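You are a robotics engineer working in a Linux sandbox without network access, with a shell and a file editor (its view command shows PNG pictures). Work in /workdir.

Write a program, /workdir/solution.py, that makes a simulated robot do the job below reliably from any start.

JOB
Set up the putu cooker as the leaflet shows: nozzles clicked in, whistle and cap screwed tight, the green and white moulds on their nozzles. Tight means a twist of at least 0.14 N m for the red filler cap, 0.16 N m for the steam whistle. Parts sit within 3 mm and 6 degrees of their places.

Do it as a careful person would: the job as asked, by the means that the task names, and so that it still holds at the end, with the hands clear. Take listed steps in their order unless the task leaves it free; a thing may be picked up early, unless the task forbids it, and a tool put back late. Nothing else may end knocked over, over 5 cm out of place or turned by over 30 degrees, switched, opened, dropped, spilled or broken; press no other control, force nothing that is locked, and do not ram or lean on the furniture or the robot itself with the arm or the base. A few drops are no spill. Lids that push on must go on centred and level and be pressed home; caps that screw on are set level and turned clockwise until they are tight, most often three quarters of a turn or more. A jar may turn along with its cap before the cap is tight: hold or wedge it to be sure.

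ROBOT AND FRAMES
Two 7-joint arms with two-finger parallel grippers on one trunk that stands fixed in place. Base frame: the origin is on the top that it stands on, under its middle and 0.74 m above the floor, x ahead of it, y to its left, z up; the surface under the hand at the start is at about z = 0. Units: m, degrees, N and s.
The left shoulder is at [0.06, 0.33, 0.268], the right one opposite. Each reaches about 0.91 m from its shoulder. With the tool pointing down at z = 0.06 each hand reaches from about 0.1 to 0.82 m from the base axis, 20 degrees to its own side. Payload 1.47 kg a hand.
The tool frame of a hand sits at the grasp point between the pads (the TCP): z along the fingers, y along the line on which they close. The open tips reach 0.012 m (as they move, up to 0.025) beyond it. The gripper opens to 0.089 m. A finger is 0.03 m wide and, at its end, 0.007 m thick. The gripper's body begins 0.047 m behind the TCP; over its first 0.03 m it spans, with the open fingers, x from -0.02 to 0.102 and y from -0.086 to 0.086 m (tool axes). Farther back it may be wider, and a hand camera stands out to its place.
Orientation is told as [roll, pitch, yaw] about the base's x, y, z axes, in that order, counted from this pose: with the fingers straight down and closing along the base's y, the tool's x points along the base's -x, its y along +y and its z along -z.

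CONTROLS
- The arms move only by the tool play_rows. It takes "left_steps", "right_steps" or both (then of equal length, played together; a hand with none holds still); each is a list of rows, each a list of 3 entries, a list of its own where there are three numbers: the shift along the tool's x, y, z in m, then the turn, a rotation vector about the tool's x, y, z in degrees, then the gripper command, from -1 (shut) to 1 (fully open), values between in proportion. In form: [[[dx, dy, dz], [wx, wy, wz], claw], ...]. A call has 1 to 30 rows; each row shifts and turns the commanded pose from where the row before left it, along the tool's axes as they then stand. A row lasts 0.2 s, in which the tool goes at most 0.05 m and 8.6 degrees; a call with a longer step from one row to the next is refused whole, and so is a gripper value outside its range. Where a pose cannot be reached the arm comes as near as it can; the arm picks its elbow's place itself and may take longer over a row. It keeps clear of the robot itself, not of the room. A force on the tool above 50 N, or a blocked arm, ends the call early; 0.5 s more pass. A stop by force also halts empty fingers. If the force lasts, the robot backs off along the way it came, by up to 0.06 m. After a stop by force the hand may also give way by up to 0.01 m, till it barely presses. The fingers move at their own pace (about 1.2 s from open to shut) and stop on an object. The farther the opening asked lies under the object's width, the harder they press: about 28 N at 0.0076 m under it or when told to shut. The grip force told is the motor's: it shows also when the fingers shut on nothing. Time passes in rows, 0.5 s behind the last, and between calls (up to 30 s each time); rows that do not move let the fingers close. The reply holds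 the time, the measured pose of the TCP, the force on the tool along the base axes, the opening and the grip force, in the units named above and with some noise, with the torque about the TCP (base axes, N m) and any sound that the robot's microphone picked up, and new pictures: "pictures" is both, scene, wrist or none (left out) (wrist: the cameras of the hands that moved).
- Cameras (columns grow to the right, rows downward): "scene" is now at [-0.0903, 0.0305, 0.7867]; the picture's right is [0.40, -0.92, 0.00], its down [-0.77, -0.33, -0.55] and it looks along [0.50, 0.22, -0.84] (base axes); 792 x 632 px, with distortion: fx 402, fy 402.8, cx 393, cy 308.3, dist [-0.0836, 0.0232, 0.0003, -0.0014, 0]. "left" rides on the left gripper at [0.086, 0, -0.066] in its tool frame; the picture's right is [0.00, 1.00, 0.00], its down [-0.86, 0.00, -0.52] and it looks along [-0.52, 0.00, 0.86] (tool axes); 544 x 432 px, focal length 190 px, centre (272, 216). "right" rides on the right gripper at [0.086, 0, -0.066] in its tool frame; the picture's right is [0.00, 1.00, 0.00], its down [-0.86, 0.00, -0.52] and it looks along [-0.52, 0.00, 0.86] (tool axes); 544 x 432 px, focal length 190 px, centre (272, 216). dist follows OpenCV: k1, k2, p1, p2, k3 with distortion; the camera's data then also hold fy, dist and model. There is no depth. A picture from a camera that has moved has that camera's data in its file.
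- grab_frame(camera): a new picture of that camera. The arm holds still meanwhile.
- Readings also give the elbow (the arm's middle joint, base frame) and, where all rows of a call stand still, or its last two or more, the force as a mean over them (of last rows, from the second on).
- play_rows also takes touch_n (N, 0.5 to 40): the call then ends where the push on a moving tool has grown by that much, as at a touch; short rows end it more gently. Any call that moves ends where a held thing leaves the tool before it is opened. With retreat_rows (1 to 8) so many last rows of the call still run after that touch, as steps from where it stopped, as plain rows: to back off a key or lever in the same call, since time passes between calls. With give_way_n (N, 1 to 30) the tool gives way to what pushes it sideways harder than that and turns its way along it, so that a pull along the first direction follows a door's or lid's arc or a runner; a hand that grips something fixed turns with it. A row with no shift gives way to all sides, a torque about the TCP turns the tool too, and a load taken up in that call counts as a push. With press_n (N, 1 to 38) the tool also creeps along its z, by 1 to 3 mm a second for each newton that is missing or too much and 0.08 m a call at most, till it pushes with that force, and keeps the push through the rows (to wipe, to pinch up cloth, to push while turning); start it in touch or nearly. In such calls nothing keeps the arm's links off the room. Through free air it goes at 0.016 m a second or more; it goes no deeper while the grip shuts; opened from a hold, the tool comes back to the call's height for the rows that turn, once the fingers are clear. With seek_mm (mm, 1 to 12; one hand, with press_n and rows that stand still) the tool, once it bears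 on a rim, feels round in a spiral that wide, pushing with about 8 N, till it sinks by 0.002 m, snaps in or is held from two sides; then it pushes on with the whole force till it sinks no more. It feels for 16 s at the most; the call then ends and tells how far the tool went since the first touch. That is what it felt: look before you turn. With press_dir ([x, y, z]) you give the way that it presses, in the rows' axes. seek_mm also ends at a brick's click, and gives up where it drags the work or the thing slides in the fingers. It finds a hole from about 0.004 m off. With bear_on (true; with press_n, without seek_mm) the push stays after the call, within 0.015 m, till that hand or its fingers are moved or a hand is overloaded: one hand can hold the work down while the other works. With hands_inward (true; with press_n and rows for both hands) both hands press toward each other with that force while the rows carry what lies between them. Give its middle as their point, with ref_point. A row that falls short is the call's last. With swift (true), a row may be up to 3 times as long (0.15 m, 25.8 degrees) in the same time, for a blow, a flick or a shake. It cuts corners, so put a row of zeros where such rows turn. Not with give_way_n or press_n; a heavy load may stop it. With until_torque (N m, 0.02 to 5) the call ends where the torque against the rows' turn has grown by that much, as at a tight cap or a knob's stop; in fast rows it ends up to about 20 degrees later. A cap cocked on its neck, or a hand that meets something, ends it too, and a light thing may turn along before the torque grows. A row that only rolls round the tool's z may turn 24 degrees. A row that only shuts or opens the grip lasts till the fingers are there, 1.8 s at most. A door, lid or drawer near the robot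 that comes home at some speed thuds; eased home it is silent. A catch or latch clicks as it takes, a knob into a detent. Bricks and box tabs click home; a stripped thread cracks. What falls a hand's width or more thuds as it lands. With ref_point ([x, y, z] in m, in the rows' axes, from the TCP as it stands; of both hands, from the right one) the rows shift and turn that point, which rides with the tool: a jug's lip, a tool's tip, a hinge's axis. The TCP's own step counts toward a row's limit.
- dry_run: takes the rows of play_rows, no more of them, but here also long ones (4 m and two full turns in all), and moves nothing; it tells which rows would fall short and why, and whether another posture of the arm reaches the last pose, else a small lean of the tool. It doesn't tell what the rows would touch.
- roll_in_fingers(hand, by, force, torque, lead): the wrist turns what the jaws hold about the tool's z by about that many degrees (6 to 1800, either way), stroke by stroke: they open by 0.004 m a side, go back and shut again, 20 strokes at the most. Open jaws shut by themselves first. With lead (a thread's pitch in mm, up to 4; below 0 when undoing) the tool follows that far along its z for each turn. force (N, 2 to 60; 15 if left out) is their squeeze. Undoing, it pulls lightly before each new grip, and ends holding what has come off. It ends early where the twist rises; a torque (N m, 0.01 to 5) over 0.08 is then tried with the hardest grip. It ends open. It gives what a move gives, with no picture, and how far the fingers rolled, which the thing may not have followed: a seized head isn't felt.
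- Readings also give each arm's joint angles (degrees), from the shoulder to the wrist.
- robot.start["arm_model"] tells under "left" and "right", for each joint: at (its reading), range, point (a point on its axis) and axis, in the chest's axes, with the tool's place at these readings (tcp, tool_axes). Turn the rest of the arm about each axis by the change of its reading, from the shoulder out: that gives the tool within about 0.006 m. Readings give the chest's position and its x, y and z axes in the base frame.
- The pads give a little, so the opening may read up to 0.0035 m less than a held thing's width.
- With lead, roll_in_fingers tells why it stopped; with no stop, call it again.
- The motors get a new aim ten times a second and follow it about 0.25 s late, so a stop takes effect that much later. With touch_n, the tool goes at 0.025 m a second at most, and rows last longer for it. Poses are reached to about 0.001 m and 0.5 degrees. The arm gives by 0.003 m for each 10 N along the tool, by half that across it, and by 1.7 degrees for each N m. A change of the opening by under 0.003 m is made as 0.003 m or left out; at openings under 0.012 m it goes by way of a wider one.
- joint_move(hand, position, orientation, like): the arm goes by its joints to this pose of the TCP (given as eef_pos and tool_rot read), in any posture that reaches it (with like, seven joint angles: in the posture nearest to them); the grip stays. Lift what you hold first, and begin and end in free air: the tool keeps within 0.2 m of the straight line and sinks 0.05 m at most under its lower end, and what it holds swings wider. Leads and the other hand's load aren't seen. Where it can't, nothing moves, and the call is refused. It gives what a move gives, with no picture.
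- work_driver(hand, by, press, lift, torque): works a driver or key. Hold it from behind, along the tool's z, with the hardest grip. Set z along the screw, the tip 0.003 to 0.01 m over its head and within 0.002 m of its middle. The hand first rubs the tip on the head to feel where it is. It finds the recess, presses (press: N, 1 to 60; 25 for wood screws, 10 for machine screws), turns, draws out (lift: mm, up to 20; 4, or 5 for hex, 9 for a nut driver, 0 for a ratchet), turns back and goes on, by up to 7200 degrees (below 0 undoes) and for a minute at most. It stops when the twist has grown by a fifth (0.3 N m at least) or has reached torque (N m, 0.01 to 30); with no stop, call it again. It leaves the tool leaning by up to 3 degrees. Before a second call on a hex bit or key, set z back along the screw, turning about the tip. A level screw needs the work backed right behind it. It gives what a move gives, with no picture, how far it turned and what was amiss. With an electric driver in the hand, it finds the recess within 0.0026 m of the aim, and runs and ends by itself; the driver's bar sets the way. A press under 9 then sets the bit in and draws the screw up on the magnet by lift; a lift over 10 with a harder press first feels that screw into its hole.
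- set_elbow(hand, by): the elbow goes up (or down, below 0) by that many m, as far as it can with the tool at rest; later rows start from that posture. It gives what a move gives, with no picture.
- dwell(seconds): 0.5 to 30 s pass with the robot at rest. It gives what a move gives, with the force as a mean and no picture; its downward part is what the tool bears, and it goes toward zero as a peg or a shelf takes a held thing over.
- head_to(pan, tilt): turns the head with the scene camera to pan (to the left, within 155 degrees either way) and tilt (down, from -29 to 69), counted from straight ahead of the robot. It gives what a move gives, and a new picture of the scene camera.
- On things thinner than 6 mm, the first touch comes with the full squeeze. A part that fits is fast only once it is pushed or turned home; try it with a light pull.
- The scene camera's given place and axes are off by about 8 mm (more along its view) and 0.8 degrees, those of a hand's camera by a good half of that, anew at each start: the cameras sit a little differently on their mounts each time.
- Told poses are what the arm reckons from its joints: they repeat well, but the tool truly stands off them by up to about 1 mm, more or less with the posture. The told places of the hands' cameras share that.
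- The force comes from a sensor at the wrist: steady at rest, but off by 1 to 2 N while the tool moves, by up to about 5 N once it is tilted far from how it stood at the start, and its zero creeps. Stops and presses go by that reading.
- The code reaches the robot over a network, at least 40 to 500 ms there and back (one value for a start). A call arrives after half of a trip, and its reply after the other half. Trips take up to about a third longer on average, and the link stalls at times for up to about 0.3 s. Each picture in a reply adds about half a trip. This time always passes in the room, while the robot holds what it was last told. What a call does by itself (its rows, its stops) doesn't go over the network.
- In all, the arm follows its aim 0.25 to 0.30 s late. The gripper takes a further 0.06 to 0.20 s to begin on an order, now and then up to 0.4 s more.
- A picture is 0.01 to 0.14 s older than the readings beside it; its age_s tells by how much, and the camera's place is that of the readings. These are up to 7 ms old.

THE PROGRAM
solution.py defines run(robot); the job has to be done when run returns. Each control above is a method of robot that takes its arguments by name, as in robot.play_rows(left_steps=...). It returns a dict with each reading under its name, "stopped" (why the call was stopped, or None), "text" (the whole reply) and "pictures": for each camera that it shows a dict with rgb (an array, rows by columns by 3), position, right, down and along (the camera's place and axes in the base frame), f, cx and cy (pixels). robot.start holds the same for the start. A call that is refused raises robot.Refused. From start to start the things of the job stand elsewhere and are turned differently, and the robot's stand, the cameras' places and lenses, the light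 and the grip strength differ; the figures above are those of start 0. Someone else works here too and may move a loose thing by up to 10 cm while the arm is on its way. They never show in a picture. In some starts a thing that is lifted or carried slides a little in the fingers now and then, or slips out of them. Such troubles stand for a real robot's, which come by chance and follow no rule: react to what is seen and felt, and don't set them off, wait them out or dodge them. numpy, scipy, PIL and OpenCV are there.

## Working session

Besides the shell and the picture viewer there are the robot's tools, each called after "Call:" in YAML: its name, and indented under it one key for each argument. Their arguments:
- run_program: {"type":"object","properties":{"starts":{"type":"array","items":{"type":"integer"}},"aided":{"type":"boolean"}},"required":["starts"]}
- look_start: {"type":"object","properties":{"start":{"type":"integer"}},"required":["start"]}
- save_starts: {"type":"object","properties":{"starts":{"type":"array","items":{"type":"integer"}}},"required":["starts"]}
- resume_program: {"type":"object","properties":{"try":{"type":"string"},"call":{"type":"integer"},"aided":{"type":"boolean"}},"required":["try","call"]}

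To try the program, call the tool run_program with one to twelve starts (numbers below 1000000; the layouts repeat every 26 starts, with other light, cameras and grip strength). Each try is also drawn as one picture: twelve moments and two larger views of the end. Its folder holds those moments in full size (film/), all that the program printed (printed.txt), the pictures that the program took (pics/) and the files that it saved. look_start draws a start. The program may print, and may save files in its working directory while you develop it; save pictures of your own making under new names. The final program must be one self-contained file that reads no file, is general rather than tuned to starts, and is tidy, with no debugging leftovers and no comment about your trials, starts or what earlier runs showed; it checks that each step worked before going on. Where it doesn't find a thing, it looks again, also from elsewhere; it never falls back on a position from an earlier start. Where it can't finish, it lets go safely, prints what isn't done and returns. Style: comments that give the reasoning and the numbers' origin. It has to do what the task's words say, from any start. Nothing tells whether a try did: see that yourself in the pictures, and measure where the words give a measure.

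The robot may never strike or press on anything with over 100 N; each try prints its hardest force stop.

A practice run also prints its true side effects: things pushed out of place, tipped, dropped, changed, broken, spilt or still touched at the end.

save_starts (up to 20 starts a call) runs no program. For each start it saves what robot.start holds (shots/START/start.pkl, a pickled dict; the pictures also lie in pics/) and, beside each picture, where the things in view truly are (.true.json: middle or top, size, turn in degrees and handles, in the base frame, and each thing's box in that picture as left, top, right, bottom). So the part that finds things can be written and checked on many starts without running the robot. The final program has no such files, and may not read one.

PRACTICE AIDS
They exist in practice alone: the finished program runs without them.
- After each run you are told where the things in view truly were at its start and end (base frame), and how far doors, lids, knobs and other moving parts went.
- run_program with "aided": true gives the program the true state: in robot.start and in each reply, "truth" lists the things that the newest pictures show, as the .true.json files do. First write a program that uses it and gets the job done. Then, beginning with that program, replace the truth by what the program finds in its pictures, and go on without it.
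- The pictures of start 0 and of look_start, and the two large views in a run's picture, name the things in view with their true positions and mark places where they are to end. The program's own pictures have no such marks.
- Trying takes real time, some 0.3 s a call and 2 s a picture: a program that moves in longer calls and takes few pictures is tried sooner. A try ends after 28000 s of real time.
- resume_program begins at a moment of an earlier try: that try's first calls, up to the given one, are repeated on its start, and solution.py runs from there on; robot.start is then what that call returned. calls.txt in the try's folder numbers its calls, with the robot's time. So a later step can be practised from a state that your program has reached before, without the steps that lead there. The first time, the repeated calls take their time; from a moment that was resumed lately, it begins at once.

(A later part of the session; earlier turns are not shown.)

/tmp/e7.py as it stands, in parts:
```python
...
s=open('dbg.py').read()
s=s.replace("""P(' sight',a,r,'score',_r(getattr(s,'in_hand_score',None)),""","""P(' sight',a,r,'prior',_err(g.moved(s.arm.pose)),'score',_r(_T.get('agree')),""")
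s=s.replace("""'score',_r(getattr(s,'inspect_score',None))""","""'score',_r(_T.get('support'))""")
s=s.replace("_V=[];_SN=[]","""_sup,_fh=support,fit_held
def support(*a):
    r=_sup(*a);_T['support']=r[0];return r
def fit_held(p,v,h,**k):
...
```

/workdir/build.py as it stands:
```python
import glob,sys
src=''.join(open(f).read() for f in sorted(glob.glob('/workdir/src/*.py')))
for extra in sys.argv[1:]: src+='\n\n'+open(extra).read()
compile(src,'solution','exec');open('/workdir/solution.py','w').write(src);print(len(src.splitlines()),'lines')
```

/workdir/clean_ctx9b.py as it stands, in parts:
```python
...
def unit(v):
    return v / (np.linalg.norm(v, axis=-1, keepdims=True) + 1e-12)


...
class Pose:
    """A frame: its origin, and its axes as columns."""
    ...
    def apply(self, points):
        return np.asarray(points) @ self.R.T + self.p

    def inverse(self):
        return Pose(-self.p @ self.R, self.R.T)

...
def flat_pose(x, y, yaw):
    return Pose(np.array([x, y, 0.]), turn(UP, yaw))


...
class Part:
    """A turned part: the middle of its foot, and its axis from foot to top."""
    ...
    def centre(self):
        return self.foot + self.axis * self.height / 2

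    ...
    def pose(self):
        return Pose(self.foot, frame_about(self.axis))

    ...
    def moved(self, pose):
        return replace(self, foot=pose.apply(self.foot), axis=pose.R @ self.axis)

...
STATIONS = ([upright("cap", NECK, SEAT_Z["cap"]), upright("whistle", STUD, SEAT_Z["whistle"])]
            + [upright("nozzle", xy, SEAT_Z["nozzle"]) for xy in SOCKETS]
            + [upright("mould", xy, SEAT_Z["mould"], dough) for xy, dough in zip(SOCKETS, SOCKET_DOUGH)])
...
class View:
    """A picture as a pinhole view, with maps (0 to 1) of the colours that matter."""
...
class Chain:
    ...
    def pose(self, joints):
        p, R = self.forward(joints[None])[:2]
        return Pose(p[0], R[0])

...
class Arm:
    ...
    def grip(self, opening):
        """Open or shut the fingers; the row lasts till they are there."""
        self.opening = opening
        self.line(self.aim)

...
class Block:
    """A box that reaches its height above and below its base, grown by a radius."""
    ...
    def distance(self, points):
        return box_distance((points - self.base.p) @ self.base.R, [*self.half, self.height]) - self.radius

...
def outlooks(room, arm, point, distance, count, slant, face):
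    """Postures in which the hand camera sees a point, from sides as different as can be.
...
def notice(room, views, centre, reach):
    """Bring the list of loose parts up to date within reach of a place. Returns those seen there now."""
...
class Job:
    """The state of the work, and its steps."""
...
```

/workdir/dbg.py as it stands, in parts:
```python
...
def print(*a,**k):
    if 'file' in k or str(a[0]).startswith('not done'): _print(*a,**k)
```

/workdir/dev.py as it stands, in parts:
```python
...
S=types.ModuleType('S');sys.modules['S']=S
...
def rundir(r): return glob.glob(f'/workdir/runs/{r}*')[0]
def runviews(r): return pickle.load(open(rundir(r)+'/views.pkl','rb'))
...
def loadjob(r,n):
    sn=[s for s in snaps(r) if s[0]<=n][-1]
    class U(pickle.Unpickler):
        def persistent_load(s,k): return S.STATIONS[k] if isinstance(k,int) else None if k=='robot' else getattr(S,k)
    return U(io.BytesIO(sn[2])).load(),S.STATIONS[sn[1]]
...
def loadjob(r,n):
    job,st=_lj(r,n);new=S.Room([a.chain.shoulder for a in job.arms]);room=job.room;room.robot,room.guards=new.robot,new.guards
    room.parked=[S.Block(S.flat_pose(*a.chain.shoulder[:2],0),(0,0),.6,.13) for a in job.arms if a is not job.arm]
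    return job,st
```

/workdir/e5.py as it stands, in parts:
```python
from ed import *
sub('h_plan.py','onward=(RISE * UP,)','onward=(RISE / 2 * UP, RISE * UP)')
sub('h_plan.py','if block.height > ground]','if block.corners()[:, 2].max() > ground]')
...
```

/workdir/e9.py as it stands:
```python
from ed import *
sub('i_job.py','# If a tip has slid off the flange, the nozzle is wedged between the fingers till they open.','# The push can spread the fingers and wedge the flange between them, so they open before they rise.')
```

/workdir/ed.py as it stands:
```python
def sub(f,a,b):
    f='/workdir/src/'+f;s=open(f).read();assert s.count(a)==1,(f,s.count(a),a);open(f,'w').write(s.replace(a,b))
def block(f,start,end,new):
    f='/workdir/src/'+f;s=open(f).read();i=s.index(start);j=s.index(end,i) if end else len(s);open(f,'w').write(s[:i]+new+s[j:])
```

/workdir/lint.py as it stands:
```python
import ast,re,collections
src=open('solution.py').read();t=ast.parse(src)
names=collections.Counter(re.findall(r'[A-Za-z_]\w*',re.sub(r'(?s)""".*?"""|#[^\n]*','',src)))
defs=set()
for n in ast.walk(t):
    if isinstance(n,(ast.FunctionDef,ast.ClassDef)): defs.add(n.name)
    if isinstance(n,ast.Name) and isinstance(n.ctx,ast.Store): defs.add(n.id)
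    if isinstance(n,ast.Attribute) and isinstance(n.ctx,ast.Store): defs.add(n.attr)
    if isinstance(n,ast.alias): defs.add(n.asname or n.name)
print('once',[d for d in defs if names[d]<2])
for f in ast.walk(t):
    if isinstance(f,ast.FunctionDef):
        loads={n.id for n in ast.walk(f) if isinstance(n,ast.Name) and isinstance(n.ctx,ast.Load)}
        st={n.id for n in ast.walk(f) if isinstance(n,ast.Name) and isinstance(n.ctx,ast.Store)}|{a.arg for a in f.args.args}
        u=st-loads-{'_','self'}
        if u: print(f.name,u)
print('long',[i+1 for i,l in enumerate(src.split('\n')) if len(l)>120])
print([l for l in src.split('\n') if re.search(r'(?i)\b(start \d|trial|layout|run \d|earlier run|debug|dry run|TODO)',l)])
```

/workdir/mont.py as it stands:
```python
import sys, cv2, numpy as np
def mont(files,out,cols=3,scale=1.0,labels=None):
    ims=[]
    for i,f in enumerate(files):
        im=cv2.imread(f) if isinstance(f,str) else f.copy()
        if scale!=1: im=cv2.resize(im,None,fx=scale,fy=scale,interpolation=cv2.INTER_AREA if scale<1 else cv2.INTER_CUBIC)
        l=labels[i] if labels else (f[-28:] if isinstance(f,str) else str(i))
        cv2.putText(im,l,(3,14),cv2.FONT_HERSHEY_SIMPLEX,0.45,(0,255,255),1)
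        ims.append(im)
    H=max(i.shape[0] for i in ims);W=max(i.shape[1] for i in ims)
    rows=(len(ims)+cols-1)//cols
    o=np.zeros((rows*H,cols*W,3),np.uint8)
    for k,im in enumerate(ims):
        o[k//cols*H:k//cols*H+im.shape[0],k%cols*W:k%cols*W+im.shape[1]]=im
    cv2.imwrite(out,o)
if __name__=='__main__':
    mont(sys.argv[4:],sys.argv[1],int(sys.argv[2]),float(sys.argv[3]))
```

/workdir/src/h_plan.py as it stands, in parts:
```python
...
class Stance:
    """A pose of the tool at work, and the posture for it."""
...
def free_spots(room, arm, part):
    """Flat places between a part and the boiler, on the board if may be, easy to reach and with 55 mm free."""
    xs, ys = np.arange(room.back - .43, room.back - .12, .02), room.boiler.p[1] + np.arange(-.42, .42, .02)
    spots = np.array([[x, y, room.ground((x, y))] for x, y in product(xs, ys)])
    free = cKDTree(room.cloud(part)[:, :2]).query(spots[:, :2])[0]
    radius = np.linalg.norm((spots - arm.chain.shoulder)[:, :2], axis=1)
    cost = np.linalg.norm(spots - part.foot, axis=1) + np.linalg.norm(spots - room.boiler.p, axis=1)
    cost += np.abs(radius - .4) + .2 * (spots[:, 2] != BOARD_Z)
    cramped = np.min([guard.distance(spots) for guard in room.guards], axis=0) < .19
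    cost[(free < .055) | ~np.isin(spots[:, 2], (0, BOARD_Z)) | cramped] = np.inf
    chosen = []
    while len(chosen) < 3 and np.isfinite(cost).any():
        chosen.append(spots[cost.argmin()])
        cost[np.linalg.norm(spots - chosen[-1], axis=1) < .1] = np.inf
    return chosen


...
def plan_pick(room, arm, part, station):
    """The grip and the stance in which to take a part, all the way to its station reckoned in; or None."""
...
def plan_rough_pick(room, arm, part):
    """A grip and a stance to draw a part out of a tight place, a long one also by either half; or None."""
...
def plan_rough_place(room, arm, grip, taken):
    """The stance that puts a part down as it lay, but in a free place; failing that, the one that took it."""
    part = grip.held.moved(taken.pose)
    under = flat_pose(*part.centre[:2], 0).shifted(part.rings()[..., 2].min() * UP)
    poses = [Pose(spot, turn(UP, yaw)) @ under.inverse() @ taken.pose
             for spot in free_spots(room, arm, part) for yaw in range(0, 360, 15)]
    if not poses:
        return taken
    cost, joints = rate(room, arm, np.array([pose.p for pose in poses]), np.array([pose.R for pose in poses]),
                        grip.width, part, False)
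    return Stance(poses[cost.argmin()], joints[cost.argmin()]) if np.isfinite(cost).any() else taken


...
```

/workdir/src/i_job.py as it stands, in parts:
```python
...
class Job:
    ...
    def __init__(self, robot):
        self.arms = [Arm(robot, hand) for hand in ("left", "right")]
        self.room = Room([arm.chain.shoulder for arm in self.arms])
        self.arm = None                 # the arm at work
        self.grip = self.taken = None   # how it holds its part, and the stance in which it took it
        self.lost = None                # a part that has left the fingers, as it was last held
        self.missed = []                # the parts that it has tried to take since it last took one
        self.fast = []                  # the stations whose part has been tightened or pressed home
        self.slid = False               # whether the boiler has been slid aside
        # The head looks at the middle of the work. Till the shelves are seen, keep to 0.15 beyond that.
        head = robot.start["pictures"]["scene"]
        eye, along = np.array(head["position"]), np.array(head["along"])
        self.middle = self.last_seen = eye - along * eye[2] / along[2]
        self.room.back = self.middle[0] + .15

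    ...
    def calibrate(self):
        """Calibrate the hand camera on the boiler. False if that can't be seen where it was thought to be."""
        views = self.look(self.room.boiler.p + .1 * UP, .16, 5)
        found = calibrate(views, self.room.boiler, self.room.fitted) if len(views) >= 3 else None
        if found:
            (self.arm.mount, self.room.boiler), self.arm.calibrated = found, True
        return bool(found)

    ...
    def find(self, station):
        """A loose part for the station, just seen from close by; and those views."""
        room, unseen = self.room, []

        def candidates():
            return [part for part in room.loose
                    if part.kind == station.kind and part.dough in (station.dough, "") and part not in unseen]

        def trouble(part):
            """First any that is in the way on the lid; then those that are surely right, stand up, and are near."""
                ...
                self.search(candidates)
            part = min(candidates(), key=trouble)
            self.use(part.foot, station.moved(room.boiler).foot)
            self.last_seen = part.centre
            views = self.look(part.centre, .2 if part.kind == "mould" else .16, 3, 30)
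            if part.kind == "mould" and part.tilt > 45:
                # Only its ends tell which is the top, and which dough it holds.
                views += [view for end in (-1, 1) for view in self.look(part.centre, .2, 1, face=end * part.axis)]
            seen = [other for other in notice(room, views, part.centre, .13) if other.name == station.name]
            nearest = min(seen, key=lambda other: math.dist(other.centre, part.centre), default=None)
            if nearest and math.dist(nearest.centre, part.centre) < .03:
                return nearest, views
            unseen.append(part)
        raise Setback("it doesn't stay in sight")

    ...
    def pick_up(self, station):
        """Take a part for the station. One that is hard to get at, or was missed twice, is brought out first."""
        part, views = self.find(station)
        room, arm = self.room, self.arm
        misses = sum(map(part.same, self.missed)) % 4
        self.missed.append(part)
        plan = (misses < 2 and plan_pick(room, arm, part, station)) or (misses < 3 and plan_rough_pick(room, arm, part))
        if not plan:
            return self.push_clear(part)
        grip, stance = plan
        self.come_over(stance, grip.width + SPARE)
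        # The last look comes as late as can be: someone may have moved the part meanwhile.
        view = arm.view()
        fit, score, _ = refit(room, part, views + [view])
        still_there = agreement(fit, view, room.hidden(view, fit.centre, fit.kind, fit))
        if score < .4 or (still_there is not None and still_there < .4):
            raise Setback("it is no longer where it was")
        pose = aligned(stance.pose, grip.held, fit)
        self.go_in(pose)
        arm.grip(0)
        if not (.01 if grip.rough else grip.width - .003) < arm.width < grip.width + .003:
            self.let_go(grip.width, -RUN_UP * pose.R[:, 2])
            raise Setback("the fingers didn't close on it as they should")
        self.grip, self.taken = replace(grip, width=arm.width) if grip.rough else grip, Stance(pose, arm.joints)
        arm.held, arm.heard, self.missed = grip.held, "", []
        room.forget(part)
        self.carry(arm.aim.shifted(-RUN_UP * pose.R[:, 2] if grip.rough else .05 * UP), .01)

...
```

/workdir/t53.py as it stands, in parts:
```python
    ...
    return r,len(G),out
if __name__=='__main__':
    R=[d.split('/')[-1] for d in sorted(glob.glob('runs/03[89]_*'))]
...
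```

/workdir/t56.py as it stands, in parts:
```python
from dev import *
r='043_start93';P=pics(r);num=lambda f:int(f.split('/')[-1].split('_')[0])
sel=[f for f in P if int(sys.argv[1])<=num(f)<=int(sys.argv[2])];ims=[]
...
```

View /workdir/m.png

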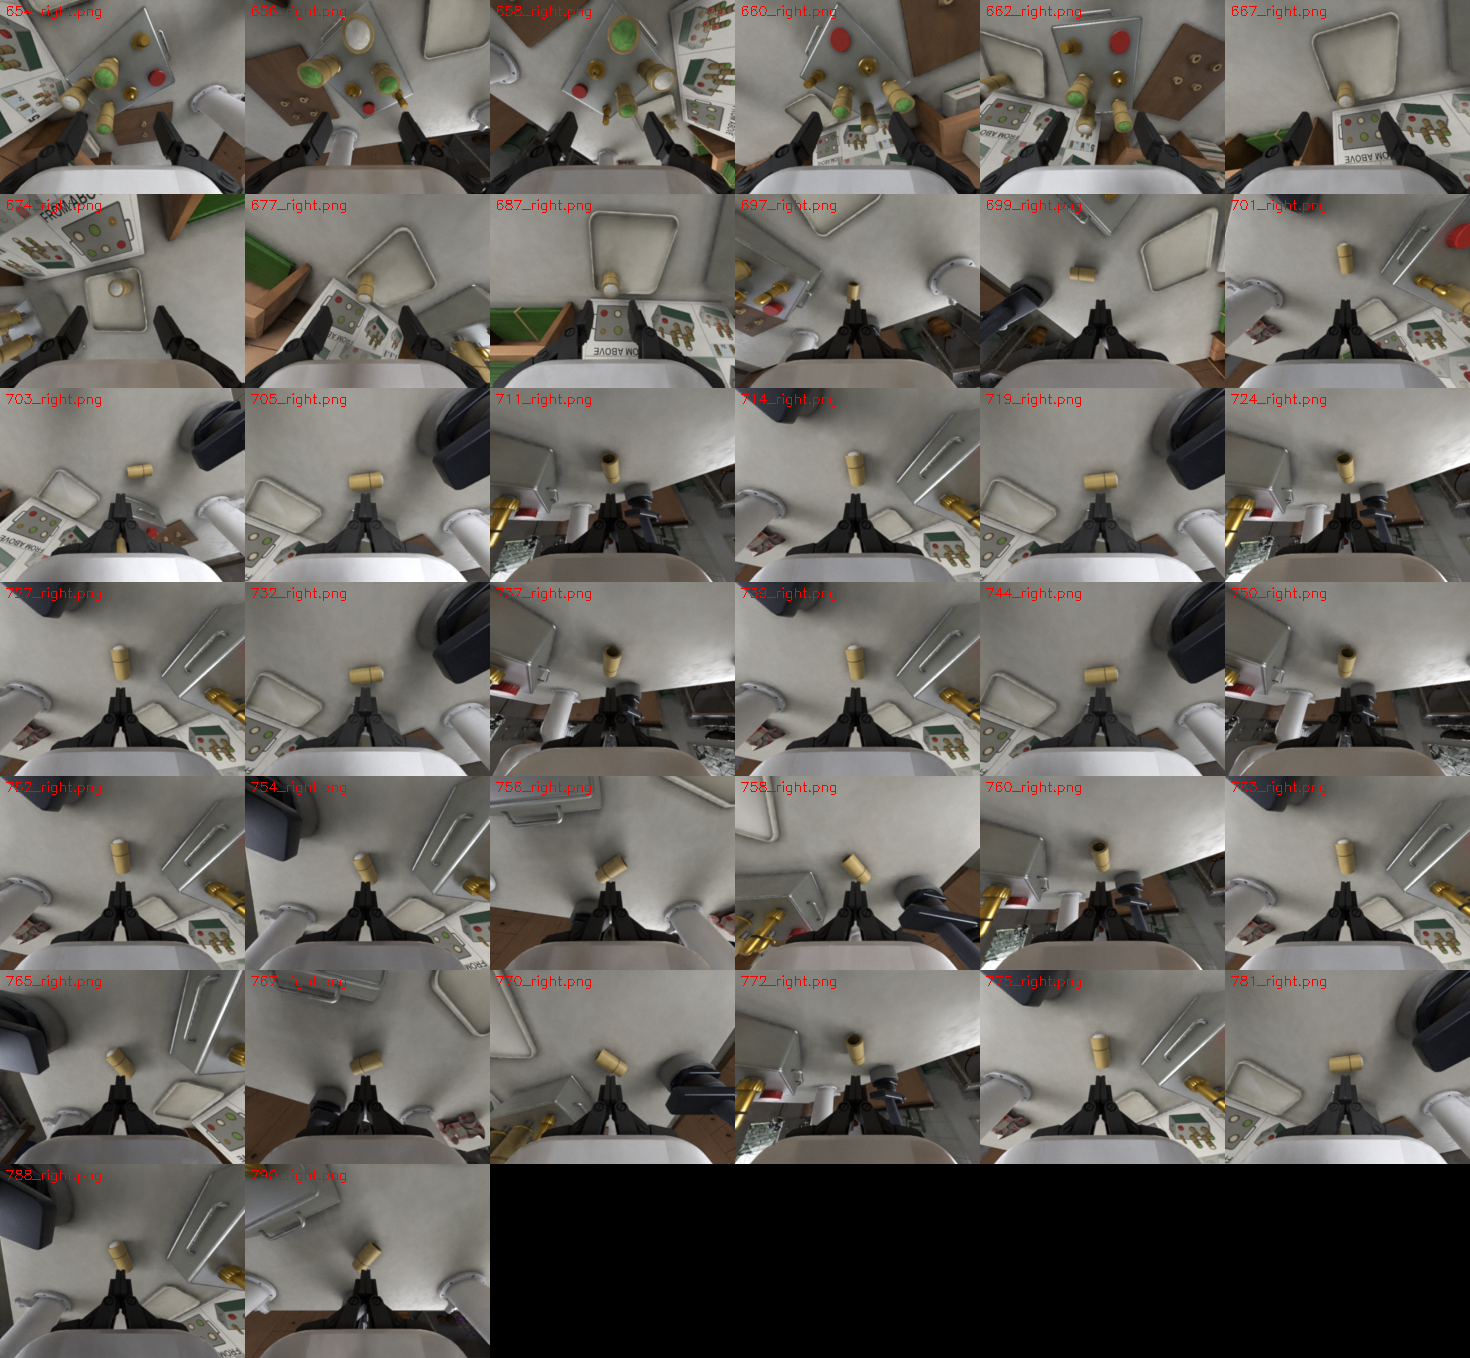

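```bash
cd /workdir && cat > t57.py <<'EOF'
from dev import *
r='043_start93'
CAM=S.Pose(S.HAND_CAMERA,Rot.from_matrix(np.array([[0,1,0],[-.86,0,-.52],[-.52,0,.86]]).T).as_matrix())
def V(n):
    f=rundir(r)+f'/pics/{n}_right';j=json.load(open(f+'.json'));j['rgb']=cv2.imread(f+'.png')[:,:,::-1]
    cam=S.Pose(np.array(j['position']),Rot.from_matrix(np.column_stack([j['right'],j['down'],j['along']])).as_matrix())
    return lambda m,w: S.View(j,m,cam@CAM.inverse(),w)
job,st=loadjob('040_start67',10**6);room=job.room
room.fitted=S.STATIONS[:9];room.loose=[];room.doubt=.3
mount,room.boiler=S.calibrate([V(n)(np.zeros(6),.089) for n in (654,656,658,660,662)],room.boiler,room.fitted)
if __name__=='__main__':
  for g in ((697,699,701,703),(705,711,714,719,724),(754,756,758,760,763)):
    views=[V(n)(mount,0) for n in g];seen=S.notice(room,views,np.array([.17,.03,0]),.2)
    for p in seen: print(repr(p.name),p.centre,p.axis,[(round(S.unit(v.camera.p-p.top)@p.axis,2),round(-S.unit(v.camera.p-p.foot)@p.axis,2)) for v in views])
EOF
python3 t57.py | sed 's/np.float64//g'
```

```text
'mould' [ 0.1786 -0.0305  0.0174] [ 0.7976 -0.6032 -0.0031] [((0.44), (-0.61)), ((0.03), (-0.28)), ((-0.32), (0.05)), ((0.01), (-0.27))]
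'mould' [ 0.1782 -0.0309  0.0179] [ 0.8042 -0.5944 -0.0012] [((-0.25), (-0.1)), ((0.69), (-0.83)), ((-0.49), (0.19)), ((-0.25), (-0.09)), ((0.68), (-0.83))]
'mould' [ 0.1779 -0.0304  0.0177] [ 0.8013 -0.5982  0.0093] [((-0.55), (0.27)), ((0.15), (-0.46)), ((0.22), (-0.52)), ((0.69), (-0.84)), ((-0.48), (0.17))]
```

```bash
cd /workdir && cat > e10.py <<'EOF'
from ed import *
sub('i_job.py','''        """A loose part for the station, just seen from close by; and those views."""''','''        """A loose part for the station, or a lying mould that may be one, just seen from close by; and those views."""''')
sub('i_job.py','''            seen = [other for other in notice(room, views, part.centre, .13) if other.name == station.name]
''','''            seen = [other for other in notice(room, views, part.centre, .13)
                    if other in candidates() and (other.dough == station.dough or other.tilt > 45)]
''')
sub('i_job.py','''        """Take a part for the station. One that is hard to get at, or was missed twice, is brought out first."""''','''        """Take a part for the station.

        One that is hard to get at, was missed twice or doesn't show its dough is brought into the open first.
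        """''')
sub('i_job.py','''        plan = (misses < 2 and plan_pick(room, arm, part, station)) or (misses < 3 and plan_rough_pick(room, arm, part))
''','''        plan = ((misses < 2 and part.dough == station.dough and plan_pick(room, arm, part, station))
                or (misses < 3 and plan_rough_pick(room, arm, part)))
''')
sub('h_plan.py','''np.min([guard.distance(spots) for guard in room.guards], axis=0) < .19''','''np.min([block.distance(spots) for block in room.guards + room.robot], axis=0) < .19''')
sub('h_plan.py','''                        grip.width, part, False)
    return Stance(poses''','''                        grip.width, part, False)
    cost += room.doubt * room.dice.random(len(cost))
    return Stance(poses''')
EOF
python3 e10.py && cat > t58.py <<'EOF'
from t57 import *
views=[V(n)(mount,0) for n in (705,711,714,719,724)];part=S.notice(room,views,np.array([.17,.03,0]),.2)[0]
for arm,idle in (job.arms[::-1],job.arms):
  room.parked=[S.Block(S.flat_pose(*idle.chain.shoulder[:2],0),(0,0),.6,.13)];arm.held=None;arm.width=.05
  for k in range(4):
    room.loose=[part];pl=S.plan_rough_pick(room,arm,part)
    if not pl: print(arm.hand,None);continue
    room.loose=[];s=S.plan_rough_place(room,arm,*pl);q=pl[0].held.moved(s.pose);room.loose=[q];cs=[]
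    for end in (-1,1):
        o=S.outlooks(room,arm,q.centre,.2,1,22,end*q.axis);cam=arm.chain.pose(o[0]).apply(S.HAND_CAMERA)
        cs.append(round(float(S.unit(cam-(q.centre+end*.035*q.axis))@q.axis*end),2))
    print(arm.hand,pl[0].width,pl[1].pose.R[:,2],q.centre,q.axis,cs)
EOF
python3 t58.py; cat inj.py p.py
```

```text
right 0.042 [-0.0105  0.0287 -0.9995] [ 0.2791 -0.1482  0.0181] [-0.3966  0.918  -0.0048] [0.7, 0.7]
right 0.042 [-0.1089 -0.0444 -0.9931] [ 0.4191 -0.2682  0.0181] [ 0.5967  0.8025 -0.0048] [0.71, 0.64]
right 0.042 [ 0.0228 -0.004  -0.9997] [ 0.2791 -0.1482  0.0181] [-0.3687 -0.9295 -0.0048] [0.7, 0.46]
right 0.042 [-0.035   0.0594 -0.9976] [ 0.4191 -0.2682  0.0181] [ 0.9933 -0.1155 -0.0048] [0.7, 0.2]
left 0.042 [ 0.0062 -0.0384 -0.9992] [0.4191 0.3518 0.0281] [ 0.7841  0.6207 -0.0048] [0.71, 0.44]
left 0.042 [-0.0605 -0.1124 -0.9918] [0.4191 0.3518 0.0281] [-0.3966  0.918  -0.0048] [0.45, 0.7]
left 0.042 [-0.0177  0.0357 -0.9992] [0.4191 0.3518 0.0281] [ 0.3687  0.9295 -0.0048] [0.44, 0.7]
left 0.042 [ 0.0405  0.0588 -0.9974] [0.4191 0.3518 0.0281] [ 0.918   0.3966 -0.0048] [0.71, 0.38]
# ---- development only: let parts fall on the way, to practise finding and taking them again
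_I={'rng':None,'done':set(),'armed':None}
_dl,_sw=Job.deliver,Arm.swing
def _deliver(s,st,**k):
    if _I['rng'] is None:
        _I['rng']=r=np.random.default_rng(int(s.middle[1]*1e6)%100000+SALT);_I['which']=WHICH(r)
    i=STATIONS.index(st)
    if i in _I['which'] and i not in _I['done'] and not s.grip.rough:
        _I['done'].add(i);r=_I['rng']
        _I['armed']=(s.arm.pose.p,st.moved(s.room.boiler).foot,r.uniform(0,1.1))
    try: return _dl(s,st,**k)
    finally: _I['armed']=None
def _swing(s,joints,halvings=3):
    if _I['armed'] and s.held:
        a,b,f=_I['armed']
        for t in np.linspace(.05,1,20):
            q=s.joints+t*(joints-s.joints);p=s.chain.pose(q).p
            if np.linalg.norm((p-b)[:2])<=max((1-f)*np.linalg.norm((a-b)[:2]),.012):
                _I['armed']=None;_sw(s,q);P('INJECT drop',s.held.name,s.held.moved(s.pose).centre,round(f,2));s.grip(.07);s.grip(0);s.stopped='the held thing left the tool';return False
    return _sw(s,joints,halvings)
Job.deliver,Arm.swing=_deliver,_swing
SALT=1
WHICH=lambda r:{0,1,int(r.integers(2,6)),int(r.integers(6,8)),int(r.integers(8,10))}
```

```bash
cd /workdir && cat > p2.py <<'EOF'
SALT=3
WHICH=lambda r:{6,7,8,9}
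_B={'blind':False};_da,_la,_fi=dough_at,Job.lay_aside,Job.find
def dough_at(part,views,hidden): return "" if _B['blind'] and 45<part.tilt<135 else _da(part,views,hidden)
def _lay(s): _B['blind']=False;return _la(s)
def _find(s,st):
    if s.lost and st.kind=='mould': _B['blind']=True
    return _fi(s,st)
Job.lay_aside,Job.find=_lay,_find
EOF
python3 build.py && python3 lint.py && python3 build.py dbg.py p2.py inj.py
```

```text
2243 lines
once ['run', '__matmul__']
fitting_options {'cost'}
long []
[]
2388 lines
```

Call:
run_program:
  starts: [93,79,86,88]
  aided: true

```text
start 93: the program ran to its end; ended at 2037 s after 915 calls; force stops 1, the hardest at 50 N; side effects: none; picture: runs/044_start93/film.png
truly, at the start (base frame, m): putu boiler middle [0.363, 0.132, 0.052], turned -160.0 degrees; bamboo mould of green dough middle [0.394, -0.088, 0.042], turned -92.0 degrees; bamboo mould of white dough middle [0.474, -0.091, 0.042], turned -92.0 degrees; bamboo mould of white dough middle [0.471, -0.171, 0.042], turned -92.0 degrees; bamboo mould of green dough middle [0.391, -0.168, 0.042], turned -92.0 degrees; steam nozzle middle [0.389, 0.492, 0.029], turned -135.0 degrees; steam nozzle middle [0.325, 0.304, 0.029], turned 137.0 degrees; steam nozzle middle [0.183, 0.421, 0.019], turned 11.0 degrees; steam nozzle middle [0.49, 0.308, 0.019], turned 152.0 degrees; red filler cap middle [0.478, 0.425, 0.019], turned -50.0 degrees; steam whistle middle [0.431, 0.364, 0.021], turned 6.0 degrees; packed snack box middle [0.651, 0.4, 0.229], turned -90.0 degrees; mould tray middle [0.433, -0.129, 0.007], turned -92.0 degrees; packed snack box middle [0.661, 0.398, 0.174], turned -92.0 degrees; leaflet middle [0.646, -0.028, 0.133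], turned -92.0 degrees; nozzle board middle [0.342, 0.423, 0.012], turned -92.0 degrees
truly, at the end (base frame, m): putu boiler middle [0.363, 0.133, 0.052], turned -161.0 degrees; bamboo mould of green dough middle [0.418, 0.194, 0.14], turned -22.0 degrees; bamboo mould of white dough middle [0.35, 0.17, 0.14], turned 167.0 degrees; bamboo mould of white dough middle [0.444, 0.118, 0.14], turned -122.0 degrees; bamboo mould of green dough middle [0.376, 0.095, 0.14], turned 147.0 degrees; steam nozzle middle [0.349, 0.17, 0.106], turned 120.0 degrees; steam nozzle middle [0.444, 0.119, 0.106], turned 168.0 degrees; steam nozzle middle [0.417, 0.194, 0.106], turned -34.0 degrees; steam nozzle middle [0.376, 0.095, 0.106], turned 47.0 degrees; red filler cap middle [0.281, 0.148, 0.094], turned -50.0 degrees; steam whistle middle [0.31, 0.066, 0.121], turned -101.0 degrees; red checked towel middle [0.101, -0.532, 0.023], its own corners [[0.197, -0.478, 0.01], [0.129, -0.556, 0.001], [0.009, -0.62, 0.001], [0.134, -0.478, 0.02]], 20% lying open

start 79: the program ran to its end; ended at 5100 s after 2517 calls; force stops 1, the hardest at 50 N; side effects: none; picture: runs/044_start79/film.png
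truly, at the start (base frame, m): putu boiler middle [0.349, 0.036, 0.052], turned -91.0 degrees; bamboo mould of green dough middle [0.387, -0.198, 0.042], turned -88.0 degrees; bamboo mould of white dough middle [0.467, -0.195, 0.042], turned -88.0 degrees; bamboo mould of white dough middle [0.47, -0.275, 0.042], turned -88.0 degrees; bamboo mould of green dough middle [0.39, -0.278, 0.042], turned -88.0 degrees; steam nozzle middle [0.32, 0.341, 0.027], turned -130.0 degrees; steam nozzle middle [0.485, 0.28, 0.029], turned -37.0 degrees; steam nozzle middle [0.267, 0.229, 0.029], turned -138.0 degrees; steam nozzle middle [0.313, 0.474, 0.017], turned -107.0 degrees; red filler cap middle [0.378, 0.228, 0.019], turned 22.0 degrees; steam whistle middle [0.378, 0.456, 0.017], turned 67.0 degrees; leaflet middle [0.643, -0.077, 0.133], turned -88.0 degrees; packed snack box middle [0.651, 0.3, 0.229], turned -90.0 degrees; nozzle board middle [0.348, 0.326, 0.012], turned -95.0 degrees; mould tray middle [0.428, -0.237, 0.007], turned -88.0 degrees; packed snack box middle [0.661, 0.298, 0.174], turned -92.0 degrees
truly, at the end (base frame, m): putu boiler middle [0.349, 0.036, 0.052], turned -92.0 degrees; bamboo mould of green dough middle [0.389, 0.035, 0.14], turned -38.0 degrees; bamboo mould of white dough middle [0.41, -0.114, 0.017], turned 150.0 degrees; bamboo mould of white dough middle [0.391, 0.107, 0.14], turned -43.0 degrees; bamboo mould of green dough middle [0.311, 0.109, 0.14], turned -119.0 degrees; steam nozzle middle [0.389, 0.035, 0.106], turned -64.0 degrees; steam nozzle middle [0.565, 0.275, 0.016], turned -126.0 degrees; steam nozzle middle [0.391, 0.107, 0.106], turned 25.0 degrees; steam nozzle middle [0.311, 0.109, 0.106], turned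 -48.0 degrees; red filler cap middle [0.305, -0.035, 0.094], turned -172.0 degrees; steam whistle middle [0.392, -0.037, 0.121], turned 118.0 degrees; red checked towel middle [0.101, -0.631, 0.023], its own corners [[0.197, -0.578, 0.01], [0.129, -0.656, 0.001], [0.009, -0.72, 0.001], [0.134, -0.578, 0.02]], 20% lying open
not done: the nozzle at [ 0.   -0.04] from the boiler's middle
not done: the white mould at [ 0.   -0.04] from the boiler's middle

start 86: the program ran to its end; ended at 8787 s after 4998 calls; force stops 1, the hardest at 51 N; side effects: none; picture: runs/044_start86/film.png
truly, at the start (base frame, m): putu boiler middle [0.239, 0.479, 0.052], turned -88.0 degrees; bamboo mould of green dough middle [0.217, 0.259, 0.042], turned -88.0 degrees; bamboo mould of white dough middle [0.297, 0.262, 0.042], turned -88.0 degrees; bamboo mould of white dough middle [0.3, 0.182, 0.042], turned -88.0 degrees; bamboo mould of green dough middle [0.22, 0.179, 0.042], turned -88.0 degrees; steam nozzle middle [0.342, 0.861, 0.019], turned -147.0 degrees; steam nozzle middle [0.035, 0.743, 0.019], turned -78.0 degrees; steam nozzle middle [0.09, 0.914, 0.019], turned -93.0 degrees; steam nozzle middle [0.179, 0.785, 0.027], turned -142.0 degrees; red filler cap middle [0.128, 0.655, 0.019], turned 106.0 degrees; steam whistle middle [0.231, 0.694, 0.021], turned 7.0 degrees; banana leaf bundle middle [0.505, -0.11, 0.164], turned -91.0 degrees; banana leaf bundle middle [0.505, -0.11, 0.012], turned -89.0 degrees; leaflet middle [0.484, 0.315, 0.133], turned -95.0 degrees; mould tray middle [0.259, 0.22, 0.007], turned -88.0 degrees; nozzle board middle [0.185, 0.775, 0.012], turned -90.0 degrees
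truly, at the end (base frame, m): putu boiler middle [0.24, 0.479, 0.052], turned -88.0 degrees; steam nozzle middle [0.2, 0.477, 0.106], turned 86.0 degrees; red filler cap middle [0.2, 0.405, 0.094], turned -116.0 degrees; steam whistle middle [0.287, 0.409, 0.121], turned -72.0 degrees; red checked towel middle [-0.049, -0.181, 0.023], its own corners [[0.047, -0.128, 0.01], [-0.021, -0.206, 0.001], [-0.141, -0.27, 0.001], [-0.016, -0.128, 0.02]], 20% lying open; nozzle board middle [0.185, 0.775, 0.012], turned -90.0 degrees
not done: the white mould at [ 0.   -0.04] from the boiler's middle

start 88: the program ran to its end; ended at 3923 s after 1553 calls; force stops 0; side effects: none; picture: runs/044_start88/film.png
truly, at the start (base frame, m): putu boiler middle [0.331, 0.001, 0.052], turned 177.0 degrees; bamboo mould of green dough middle [0.369, -0.238, 0.042], turned -103.0 degrees; bamboo mould of white dough middle [0.447, -0.256, 0.042], turned -103.0 degrees; bamboo mould of white dough middle [0.429, -0.334, 0.042], turned -103.0 degrees; bamboo mould of green dough middle [0.351, -0.315, 0.042], turned -103.0 degrees; steam nozzle middle [0.449, 0.383, 0.029], turned 150.0 degrees; steam nozzle middle [0.357, 0.195, 0.029], turned -168.0 degrees; steam nozzle middle [0.358, 0.38, 0.029], turned -111.0 degrees; steam nozzle middle [0.427, 0.241, 0.029], turned 40.0 degrees; red filler cap middle [0.209, 0.233, 0.019], turned -166.0 degrees; steam whistle middle [0.209, 0.352, 0.021], turned -68.0 degrees; leaflet middle [0.641, -0.133, 0.133], turned -93.0 degrees; packed snack box middle [0.651, 0.25, 0.229], turned -90.0 degrees; mould tray middle [0.399, -0.286, 0.007], turned -103.0 degrees; packed snack box middle [0.661, 0.248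, 0.174], turned -92.0 degrees; nozzle board middle [0.345, 0.276, 0.012], turned -88.0 degrees
truly, at the end (base frame, m): putu boiler middle [0.329, -0.028, 0.052], turned 177.0 degrees; bamboo mould of green dough middle [0.327, -0.068, 0.14], turned 91.0 degrees; bamboo mould of white dough middle [0.398, -0.071, 0.14], turned 138.0 degrees; bamboo mould of white dough middle [0.331, 0.011, 0.14], turned 105.0 degrees; bamboo mould of green dough middle [0.46, 0.009, 0.018], turned -3.0 degrees; steam nozzle middle [0.331, 0.012, 0.106], turned 165.0 degrees; steam nozzle middle [0.403, 0.007, 0.106], turned -171.0 degrees; steam nozzle middle [0.327, -0.068, 0.106], turned -77.0 degrees; red filler cap middle [0.26, 0.018, 0.094], turned 15.0 degrees; steam whistle middle [0.255, -0.069, 0.121], turned 67.0 degrees; red checked towel middle [0.101, -0.682, 0.023], its own corners [[0.197, -0.628, 0.01], [0.129, -0.706, 0.001], [0.009, -0.77, 0.001], [0.134, -0.628, 0.02]], 20% lying open
not done: the green mould at [-0.072 -0.04 ] from the boiler's middle
```

```bash
cd /workdir; for s in 79 86 88 93; do echo "== $s"; grep -E "SETBACK|PUSHED|INJECT|ROUGH|relayed" runs/044_start$s/log.txt | sed -E "s/ @ .*//" | cut -c1-130 | awk '{k=$0; sub(/^\[[^]]*\] */,"",k); if(k==p){n++}else{if(n)print "      x"n+1; n=0; print}; p=k} END{if(n)print "      x"n+1}' | head -42; done
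```

```text
== 79
[244 p47 700s] SETBACK  w 0.0 nozzle it slipped out of the fingers
[415 p91 1064s] SETBACK  w 0.0384 nozzle there is no way to get at it
      x36
[845 p237 2265s] INJECT drop mould [ 0.3841 -0.1359  0.2378] 0.22
[847 p237 2268s] SETBACK  w 0.0 white mould the arm was stopped on its way: the held thing left the tool
[903 p252 2391s] INJECT drop mould [ 0.4004 -0.0067  0.2456] 0.79
[905 p252 2395s] SETBACK  w 0.0 green mould the arm was stopped on its way: the held thing left the tool
[942 p268 2459s] SETBACK  w 0.0 green mould it doesn't stay in sight
      x49
[2475 p918 5012s] INJECT drop mould [0.3164 0.104  0.2865] 1.01
[2477 p918 5016s] SETBACK  w 0.0 green mould the arm was stopped on its way: the held thing left the tool
== 86
[266 p46 690s] SETBACK  w 0.0 nozzle it slipped out of the fingers
[506 p112 1156s] SETBACK  w 0.0 white mould the arm was stopped on its way: stopped in row 4 (left hand): the held thing left the 
[562 p127 1258s] INJECT drop mould [0.2227 0.2612 0.1149] 0.01
[564 p127 1261s] SETBACK  w 0.0 green mould the arm was stopped on its way: the held thing left the tool
[627 p144 1380s]  closed ROUGH left w 0.0357 pitch 90 cost 2.23 lean 0 [ 37. -17.   0. 172.   0.  25. -23.]
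[637 p144 1428s]  relayed [0.2472 0.7192 0.029 ] 90
[674 p155 1483s] SETBACK  w 0.0479 green mould the fingers met something
      x2
[713 p167 1546s]  closed ROUGH left w 0.0357 pitch -76 cost 3.03 lean 16 [ 45. -26.   0. 177. -18.  41. 118.]
[717 p167 1555s]  relayed [0.2104 0.2287 0.024 ] 91
[736 p173 1583s] SETBACK  w 0.0473 green mould the fingers met something
[760 p179 1628s] INJECT drop mould [0.2341 0.43   0.2271] 0.63
[762 p179 1632s] SETBACK  w 0.0 green mould the arm was stopped on its way: the held thing left the tool
[808 p194 1710s]  closed ROUGH left w 0.0768 pitch -116 cost 7.41 lean 5 [-41. -46.   2. 175.   0.  46. 142.]
[814 p194 1724s]  relayed [0.0065 0.5994 0.0174] 91
[836 p200 1762s] SETBACK  w 0.0 green mould the arm was stopped on its way: stopped (left hand): the held thing left the tool; the
[875 p210 1827s]  closed ROUGH left w 0.0772 pitch 151 cost 12.41 lean 14 [-114.    6.   30.  156. -167.  -30.  -88.]
[887 p210 1851s]  relayed [-0.0324  0.6989  0.0191] 90
[947 p225 1967s] INJECT drop mould [0.2499 0.6235 0.2174] 0.28
[949 p225 1971s] SETBACK  w 0.0 white mould the arm was stopped on its way: the held thing left the tool
[1104 p273 2236s] SETBACK  w 0.0 white mould it doesn't stay in sight
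      x8
[2450 p658 4489s] SETBACK  w 0.0 white mould there is no way to get at it
[2605 p706 4780s] SETBACK  w 0.0 white mould it doesn't stay in sight
      x5
[3429 p953 6184s] SETBACK  w 0.0 white mould there is no way to get at it
[3609 p1005 6506s] SETBACK  w 0.0 white mould it doesn't stay in sight
[3715 p1036 6680s] SETBACK  w 0.0 white mould there is no way to get at it
      x2
[3888 p1089 6978s] SETBACK  w 0.0 white mould it doesn't stay in sight
      x6
[4990 p1425 8787s] SETBACK  w 0.0887 white mould it isn't to be seen anywhere on the top
[4990 p1425 8787s] SETBACK  w 0.0887 white mould there is no free way for the arm
      x10
[4990 p1425 8787s] SETBACK  w 0.0887 there is no free way for the arm
      x3
== 88
[122 p29 388s]  PUSHED whistle [0.1711 0.3221 0.0124] -> [0.1839 0.2568 0.0124]
[438 p88 1180s] INJECT drop mould [ 0.4444 -0.182   0.2245] 0.33
[440 p88 1184s] SETBACK  w 0.0 white mould the arm was stopped on its way: the held thing left the tool
[496 p103 1315s] INJECT drop mould [ 0.3657 -0.1546  0.1363] 0.39
[498 p103 1319s] SETBACK  w 0.0 green mould the arm was stopped on its way: the held thing left the tool
[557 p118 1470s] INJECT drop mould [0.4096 0.023  0.2594] 0.94
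[559 p118 1474s] SETBACK  w 0.0 green mould the arm was stopped on its way: the held thing left the tool
[607 p129 1581s]  PUSHED mould [0.4599 0.0098 0.018 ] -> [0.4599 0.0098 0.018 ]
[625 p134 1617s] SETBACK  w 0.0697 green mould there is no way to get at it
      x17
[1025 p238 2585s] INJECT drop mould [ 0.2633 -0.0733  0.2304] 0.69
[1027 p238 2589s] SETBACK  w 0.0 white mould the arm was stopped on its way: the held thing left the tool
[1058 p248 2657s]  closed ROUGH right w 0.0354 pitch -85 cost 3.28 lean 7 [ 23. -23.  -2. 177.  11.  30. -86.]
[1068 p248 2688s]  relayed [0.4113 0.3116 0.0282] 90
[1097 p254 2753s]  closed ROUGH left w 0.036 pitch 82 cost 2.88 lean 8 [  2.  -2.   1. 159.  14.  16. 150.]
[1103 p254 2772s]  relayed [0.4124 0.312  0.0282] 90
[1187 p273 2944s] SETBACK  w 0.0476 green mould there is no way to get at it
      x18
== 93
[141 p27 402s]  relayed [ 0.2913 -0.1273  0.0121] 95
[450 p81 1114s] INJECT drop mould [ 0.477  -0.0095  0.1976] 0.36
[452 p81 1117s] SETBACK  w 0.0 white mould the arm was stopped on its way: the held thing left the tool
[542 p101 1290s] INJECT drop mould [ 0.3991 -0.0493  0.1132] 0.19
[544 p101 1293s] SETBACK  w 0.0 green mould the arm was stopped on its way: the held thing left the tool
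[612 p118 1427s]  closed ROUGH left w 0.0351 pitch 106 cost 4.46 lean 18 [ 50.  23.   3. 127.  17.  14. -68.]
[622 p118 1469s]  relayed [0.4097 0.3522 0.0282] 90
[661 p124 1542s]  closed ROUGH left w 0.0357 pitch 100 cost 2.68 lean 10 [ 47.  30.  -0. 113.  -9.  29. -52.]
[671 p124 1571s]  relayed [0.4103 0.4327 0.0326] 98
[695 p130 1614s] INJECT drop mould [0.3552 0.3195 0.1159] 0.09
[697 p130 1617s] SETBACK  w 0.0 green mould the arm was stopped on its way: the held thing left the tool
[762 p147 1740s]  closed ROUGH left w 0.0357 pitch -91 cost 2.4 lean 0 [-16.   2.   0. 152.   0.  27. -92.]
[768 p147 1757s]  relayed [0.4108 0.3526 0.0285] 91
[790 p153 1797s]  closed ROUGH left w 0.0357 pitch 91 cost 2.37 lean 1 [ -2.  -0.  -2. 154.   2.  26. -50.]
[796 p153 1814s]  relayed [0.4093 0.3519 0.0289] 90
[821 p159 1861s] INJECT drop mould [0.3234 0.2098 0.1718] 0.66
[823 p159 1864s] SETBACK  w 0.0 white mould the arm was stopped on its way: the held thing left the tool
[852 p169 1918s]  closed ROUGH left w 0.0357 pitch 90 cost 3.56 lean 3 [-11.  -7.   2. 162.   6.  24.  17.]
[856 p169 1928s]  relayed [0.4112 0.4523 0.0282] 90
```

```bash
cd /workdir && cp clean_ctx9b.py solution.py; ls runs/044_start79/pics | wc -l; cat t42.py | head -20; cat > t59.py <<'EOF'
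from dev import *
for r,ks in (('044_start79',(262,266,268,300,900,915)),('044_start86',(232,240,250,272,650,657,1424)),('044_start88',(133,))):
    V={d['k']:d for d in runviews(r)}
    for k in ks:
        d=V[k];print(r,k,d['hand'],d['by'][-4:-2],round(d['back'],3),[(p[0],p[3],S.Part(*p).centre.round(3).tolist(),p[2].round(2).tolist()) for p in d['loose'] if p[0]=='mould'],'\n      T',[(t['name'][-11:-6],t['centre'],t['tilt']) for t in d['truth'] if 'bamboo' in t['name'] and t['centre'][2]<.139])
EOF
python3 t59.py
```

```text
1864
from t14 import *
def room16():
    room,arms,T=mkroom(16);room.boiler=S.flat_pose(.368,.062,-1.5)
    room.back,room.bay,p,R,axis=pickle.load(open('data/r16.pkl','rb'));room.board=S.Pose(p,R);room.back,room.shelf=.542,.155
    room.fitted=list(S.STATIONS[:5]);room.doubt=.3
    room.parked=[S.Block(S.flat_pose(*arms[1].chain.shoulder[:2],0),(0,0),.6,.13)]
    part=S.Part('nozzle',np.zeros(3),S.UP).centred(np.array([.519,.161,.0155]),axis);room.loose=[part]
    return room,arms,part
def D(pl):
    if pl is None: return None
    st=[x for x in pl if isinstance(x,S.Stance)][0]
    return (round(pl[0].width,3) if isinstance(pl[0],S.Grip) else pl[1].round(2).tolist(),st.pose.R[:,2].round(1).tolist(),st.pose.R[:,1].round(1).tolist())
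if __name__=='__main__':
    room,arms,part=room16();arm=arms[0];b0=room.back
    for back in (b0-.005,b0,b0+.005):
      for n in (5,5):
        room.back=back;room.fitted=list(S.STATIONS[:n])
        print(round(back,3),n,[D(f(room,arm,part)) for f in (lambda *a:S.plan_pick(*a,S.STATIONS[5]),S.plan_rough_pick,S.plan_push)])
044_start79 262 right ['_find', 'find'] 0.538 [('mould', 'green', [0.39, -0.28, 0.04], [0.0, 0.0, 1.0]), ('mould', '', [0.409, -0.116, 0.017], [-0.5, -0.87, 0.0]), ('mould', '', [0.402, -0.004, 0.12], [0.0, 0.0, 1.0])] 
      T [('green', [0.401, -0.004, 0.122], 0), ('white', [0.41, -0.114, 0.017], 90), ('green', [0.39, -0.28, 0.042], 0)]
044_start79 266 right ['_find', 'find'] 0.538 [('mould', 'green', [0.39, -0.28, 0.04], [0.0, 0.0, 1.0]), ('mould', '', [0.409, -0.115, 0.019], [-0.5, -0.87, -0.05]), ('mould', '', [0.401, -0.004, 0.12], [0.0, 0.0, 1.0])] 
      T [('green', [0.401, -0.004, 0.122], 0), ('white', [0.41, -0.114, 0.017], 90), ('green', [0.39, -0.28, 0.042], 0)]
044_start79 268 right ['_find', 'find'] 0.538 [('mould', 'green', [0.39, -0.28, 0.04], [0.0, 0.0, 1.0]), ('mould', '', [0.409, -0.115, 0.019], [-0.5, -0.87, -0.05]), ('mould', '', [0.401, -0.004, 0.12], [0.0, 0.0, 1.0])] 
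      T [('green', [0.401, -0.004, 0.122], 0), ('white', [0.41, -0.114, 0.017], 90), ('green', [0.39, -0.28, 0.042], 0)]
044_start79 300 right ['_find', 'find'] 0.538 [('mould', 'green', [0.39, -0.28, 0.04], [0.0, 0.0, 1.0]), ('mould', '', [0.409, -0.115, 0.018], [-0.48, -0.87, -0.06]), ('mould', '', [0.401, -0.004, 0.12], [0.0, 0.0, 1.0])] 
      T [('green', [0.401, -0.004, 0.122], 0), ('white', [0.41, -0.114, 0.017], 90), ('green', [0.39, -0.28, 0.042], 0)]
044_start79 900 right ['_find', 'find'] 0.538 [('mould', 'green', [0.39, -0.28, 0.04], [0.0, 0.0, 1.0]), ('mould', '', [0.409, -0.114, 0.019], [-0.49, -0.87, -0.06]), ('mould', '', [0.401, -0.004, 0.12], [0.0, 0.0, 1.0])] 
      T [('green', [0.401, -0.004, 0.122], 0), ('white', [0.41, -0.114, 0.017], 90), ('green', [0.39, -0.28, 0.042], 0)]
044_start79 915 right ['_find', 'find'] 0.538 [('mould', 'green', [0.39, -0.28, 0.04], [0.0, 0.0, 1.0]), ('mould', '', [0.409, -0.115, 0.019], [-0.5, -0.87, 0.0])] 
      T [('white', [0.41, -0.114, 0.017], 90), ('green', [0.39, -0.28, 0.042], 0)]
044_start86 232 left ['_find', 'find'] 0.397 [('mould', '', [0.436, 0.689, 0.02], [-0.15, 0.98, -0.12])] 
      T [('white', [0.437, 0.691, 0.017], 90)]
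044_start86 240 left ['find', 'search'] 0.397 [] 
      T [('white', [0.437, 0.691, 0.017], 90)]
044_start86 250 left ['find', 'search'] 0.397 [] 
      T [('white', [0.437, 0.691, 0.017], 90)]
044_start86 272 left ['_find', 'find'] 0.397 [('mould', '', [0.438, 0.69, 0.018], [0.22, -0.97, 0.08])] 
      T [('white', [0.437, 0.691, 0.017], 90)]
044_start86 650 left ['find', 'search'] 0.397 [] 
      T [('white', [0.437, 0.691, 0.017], 90)]
044_start86 657 left ['_find', 'find'] 0.397 [('mould', 'white', [0.437, 0.689, 0.019], [-0.22, 0.97, -0.02])] 
      T [('white', [0.437, 0.691, 0.017], 90)]
044_start86 1424 right ['find', 'search'] 0.397 [] 
      T [('white', [0.437, 0.691, 0.017], 90)]
044_start88 133 right ['_find', 'find'] 0.542 [('mould', 'white', [0.428, -0.334, 0.04], [0.0, 0.0, 1.0]), ('mould', '', [0.46, 0.01, 0.018], [0.06, 1.0, 0.0])] 
      T [('white', [0.429, -0.334, 0.042], 0), ('green', [0.46, 0.009, 0.018], 90)]
```

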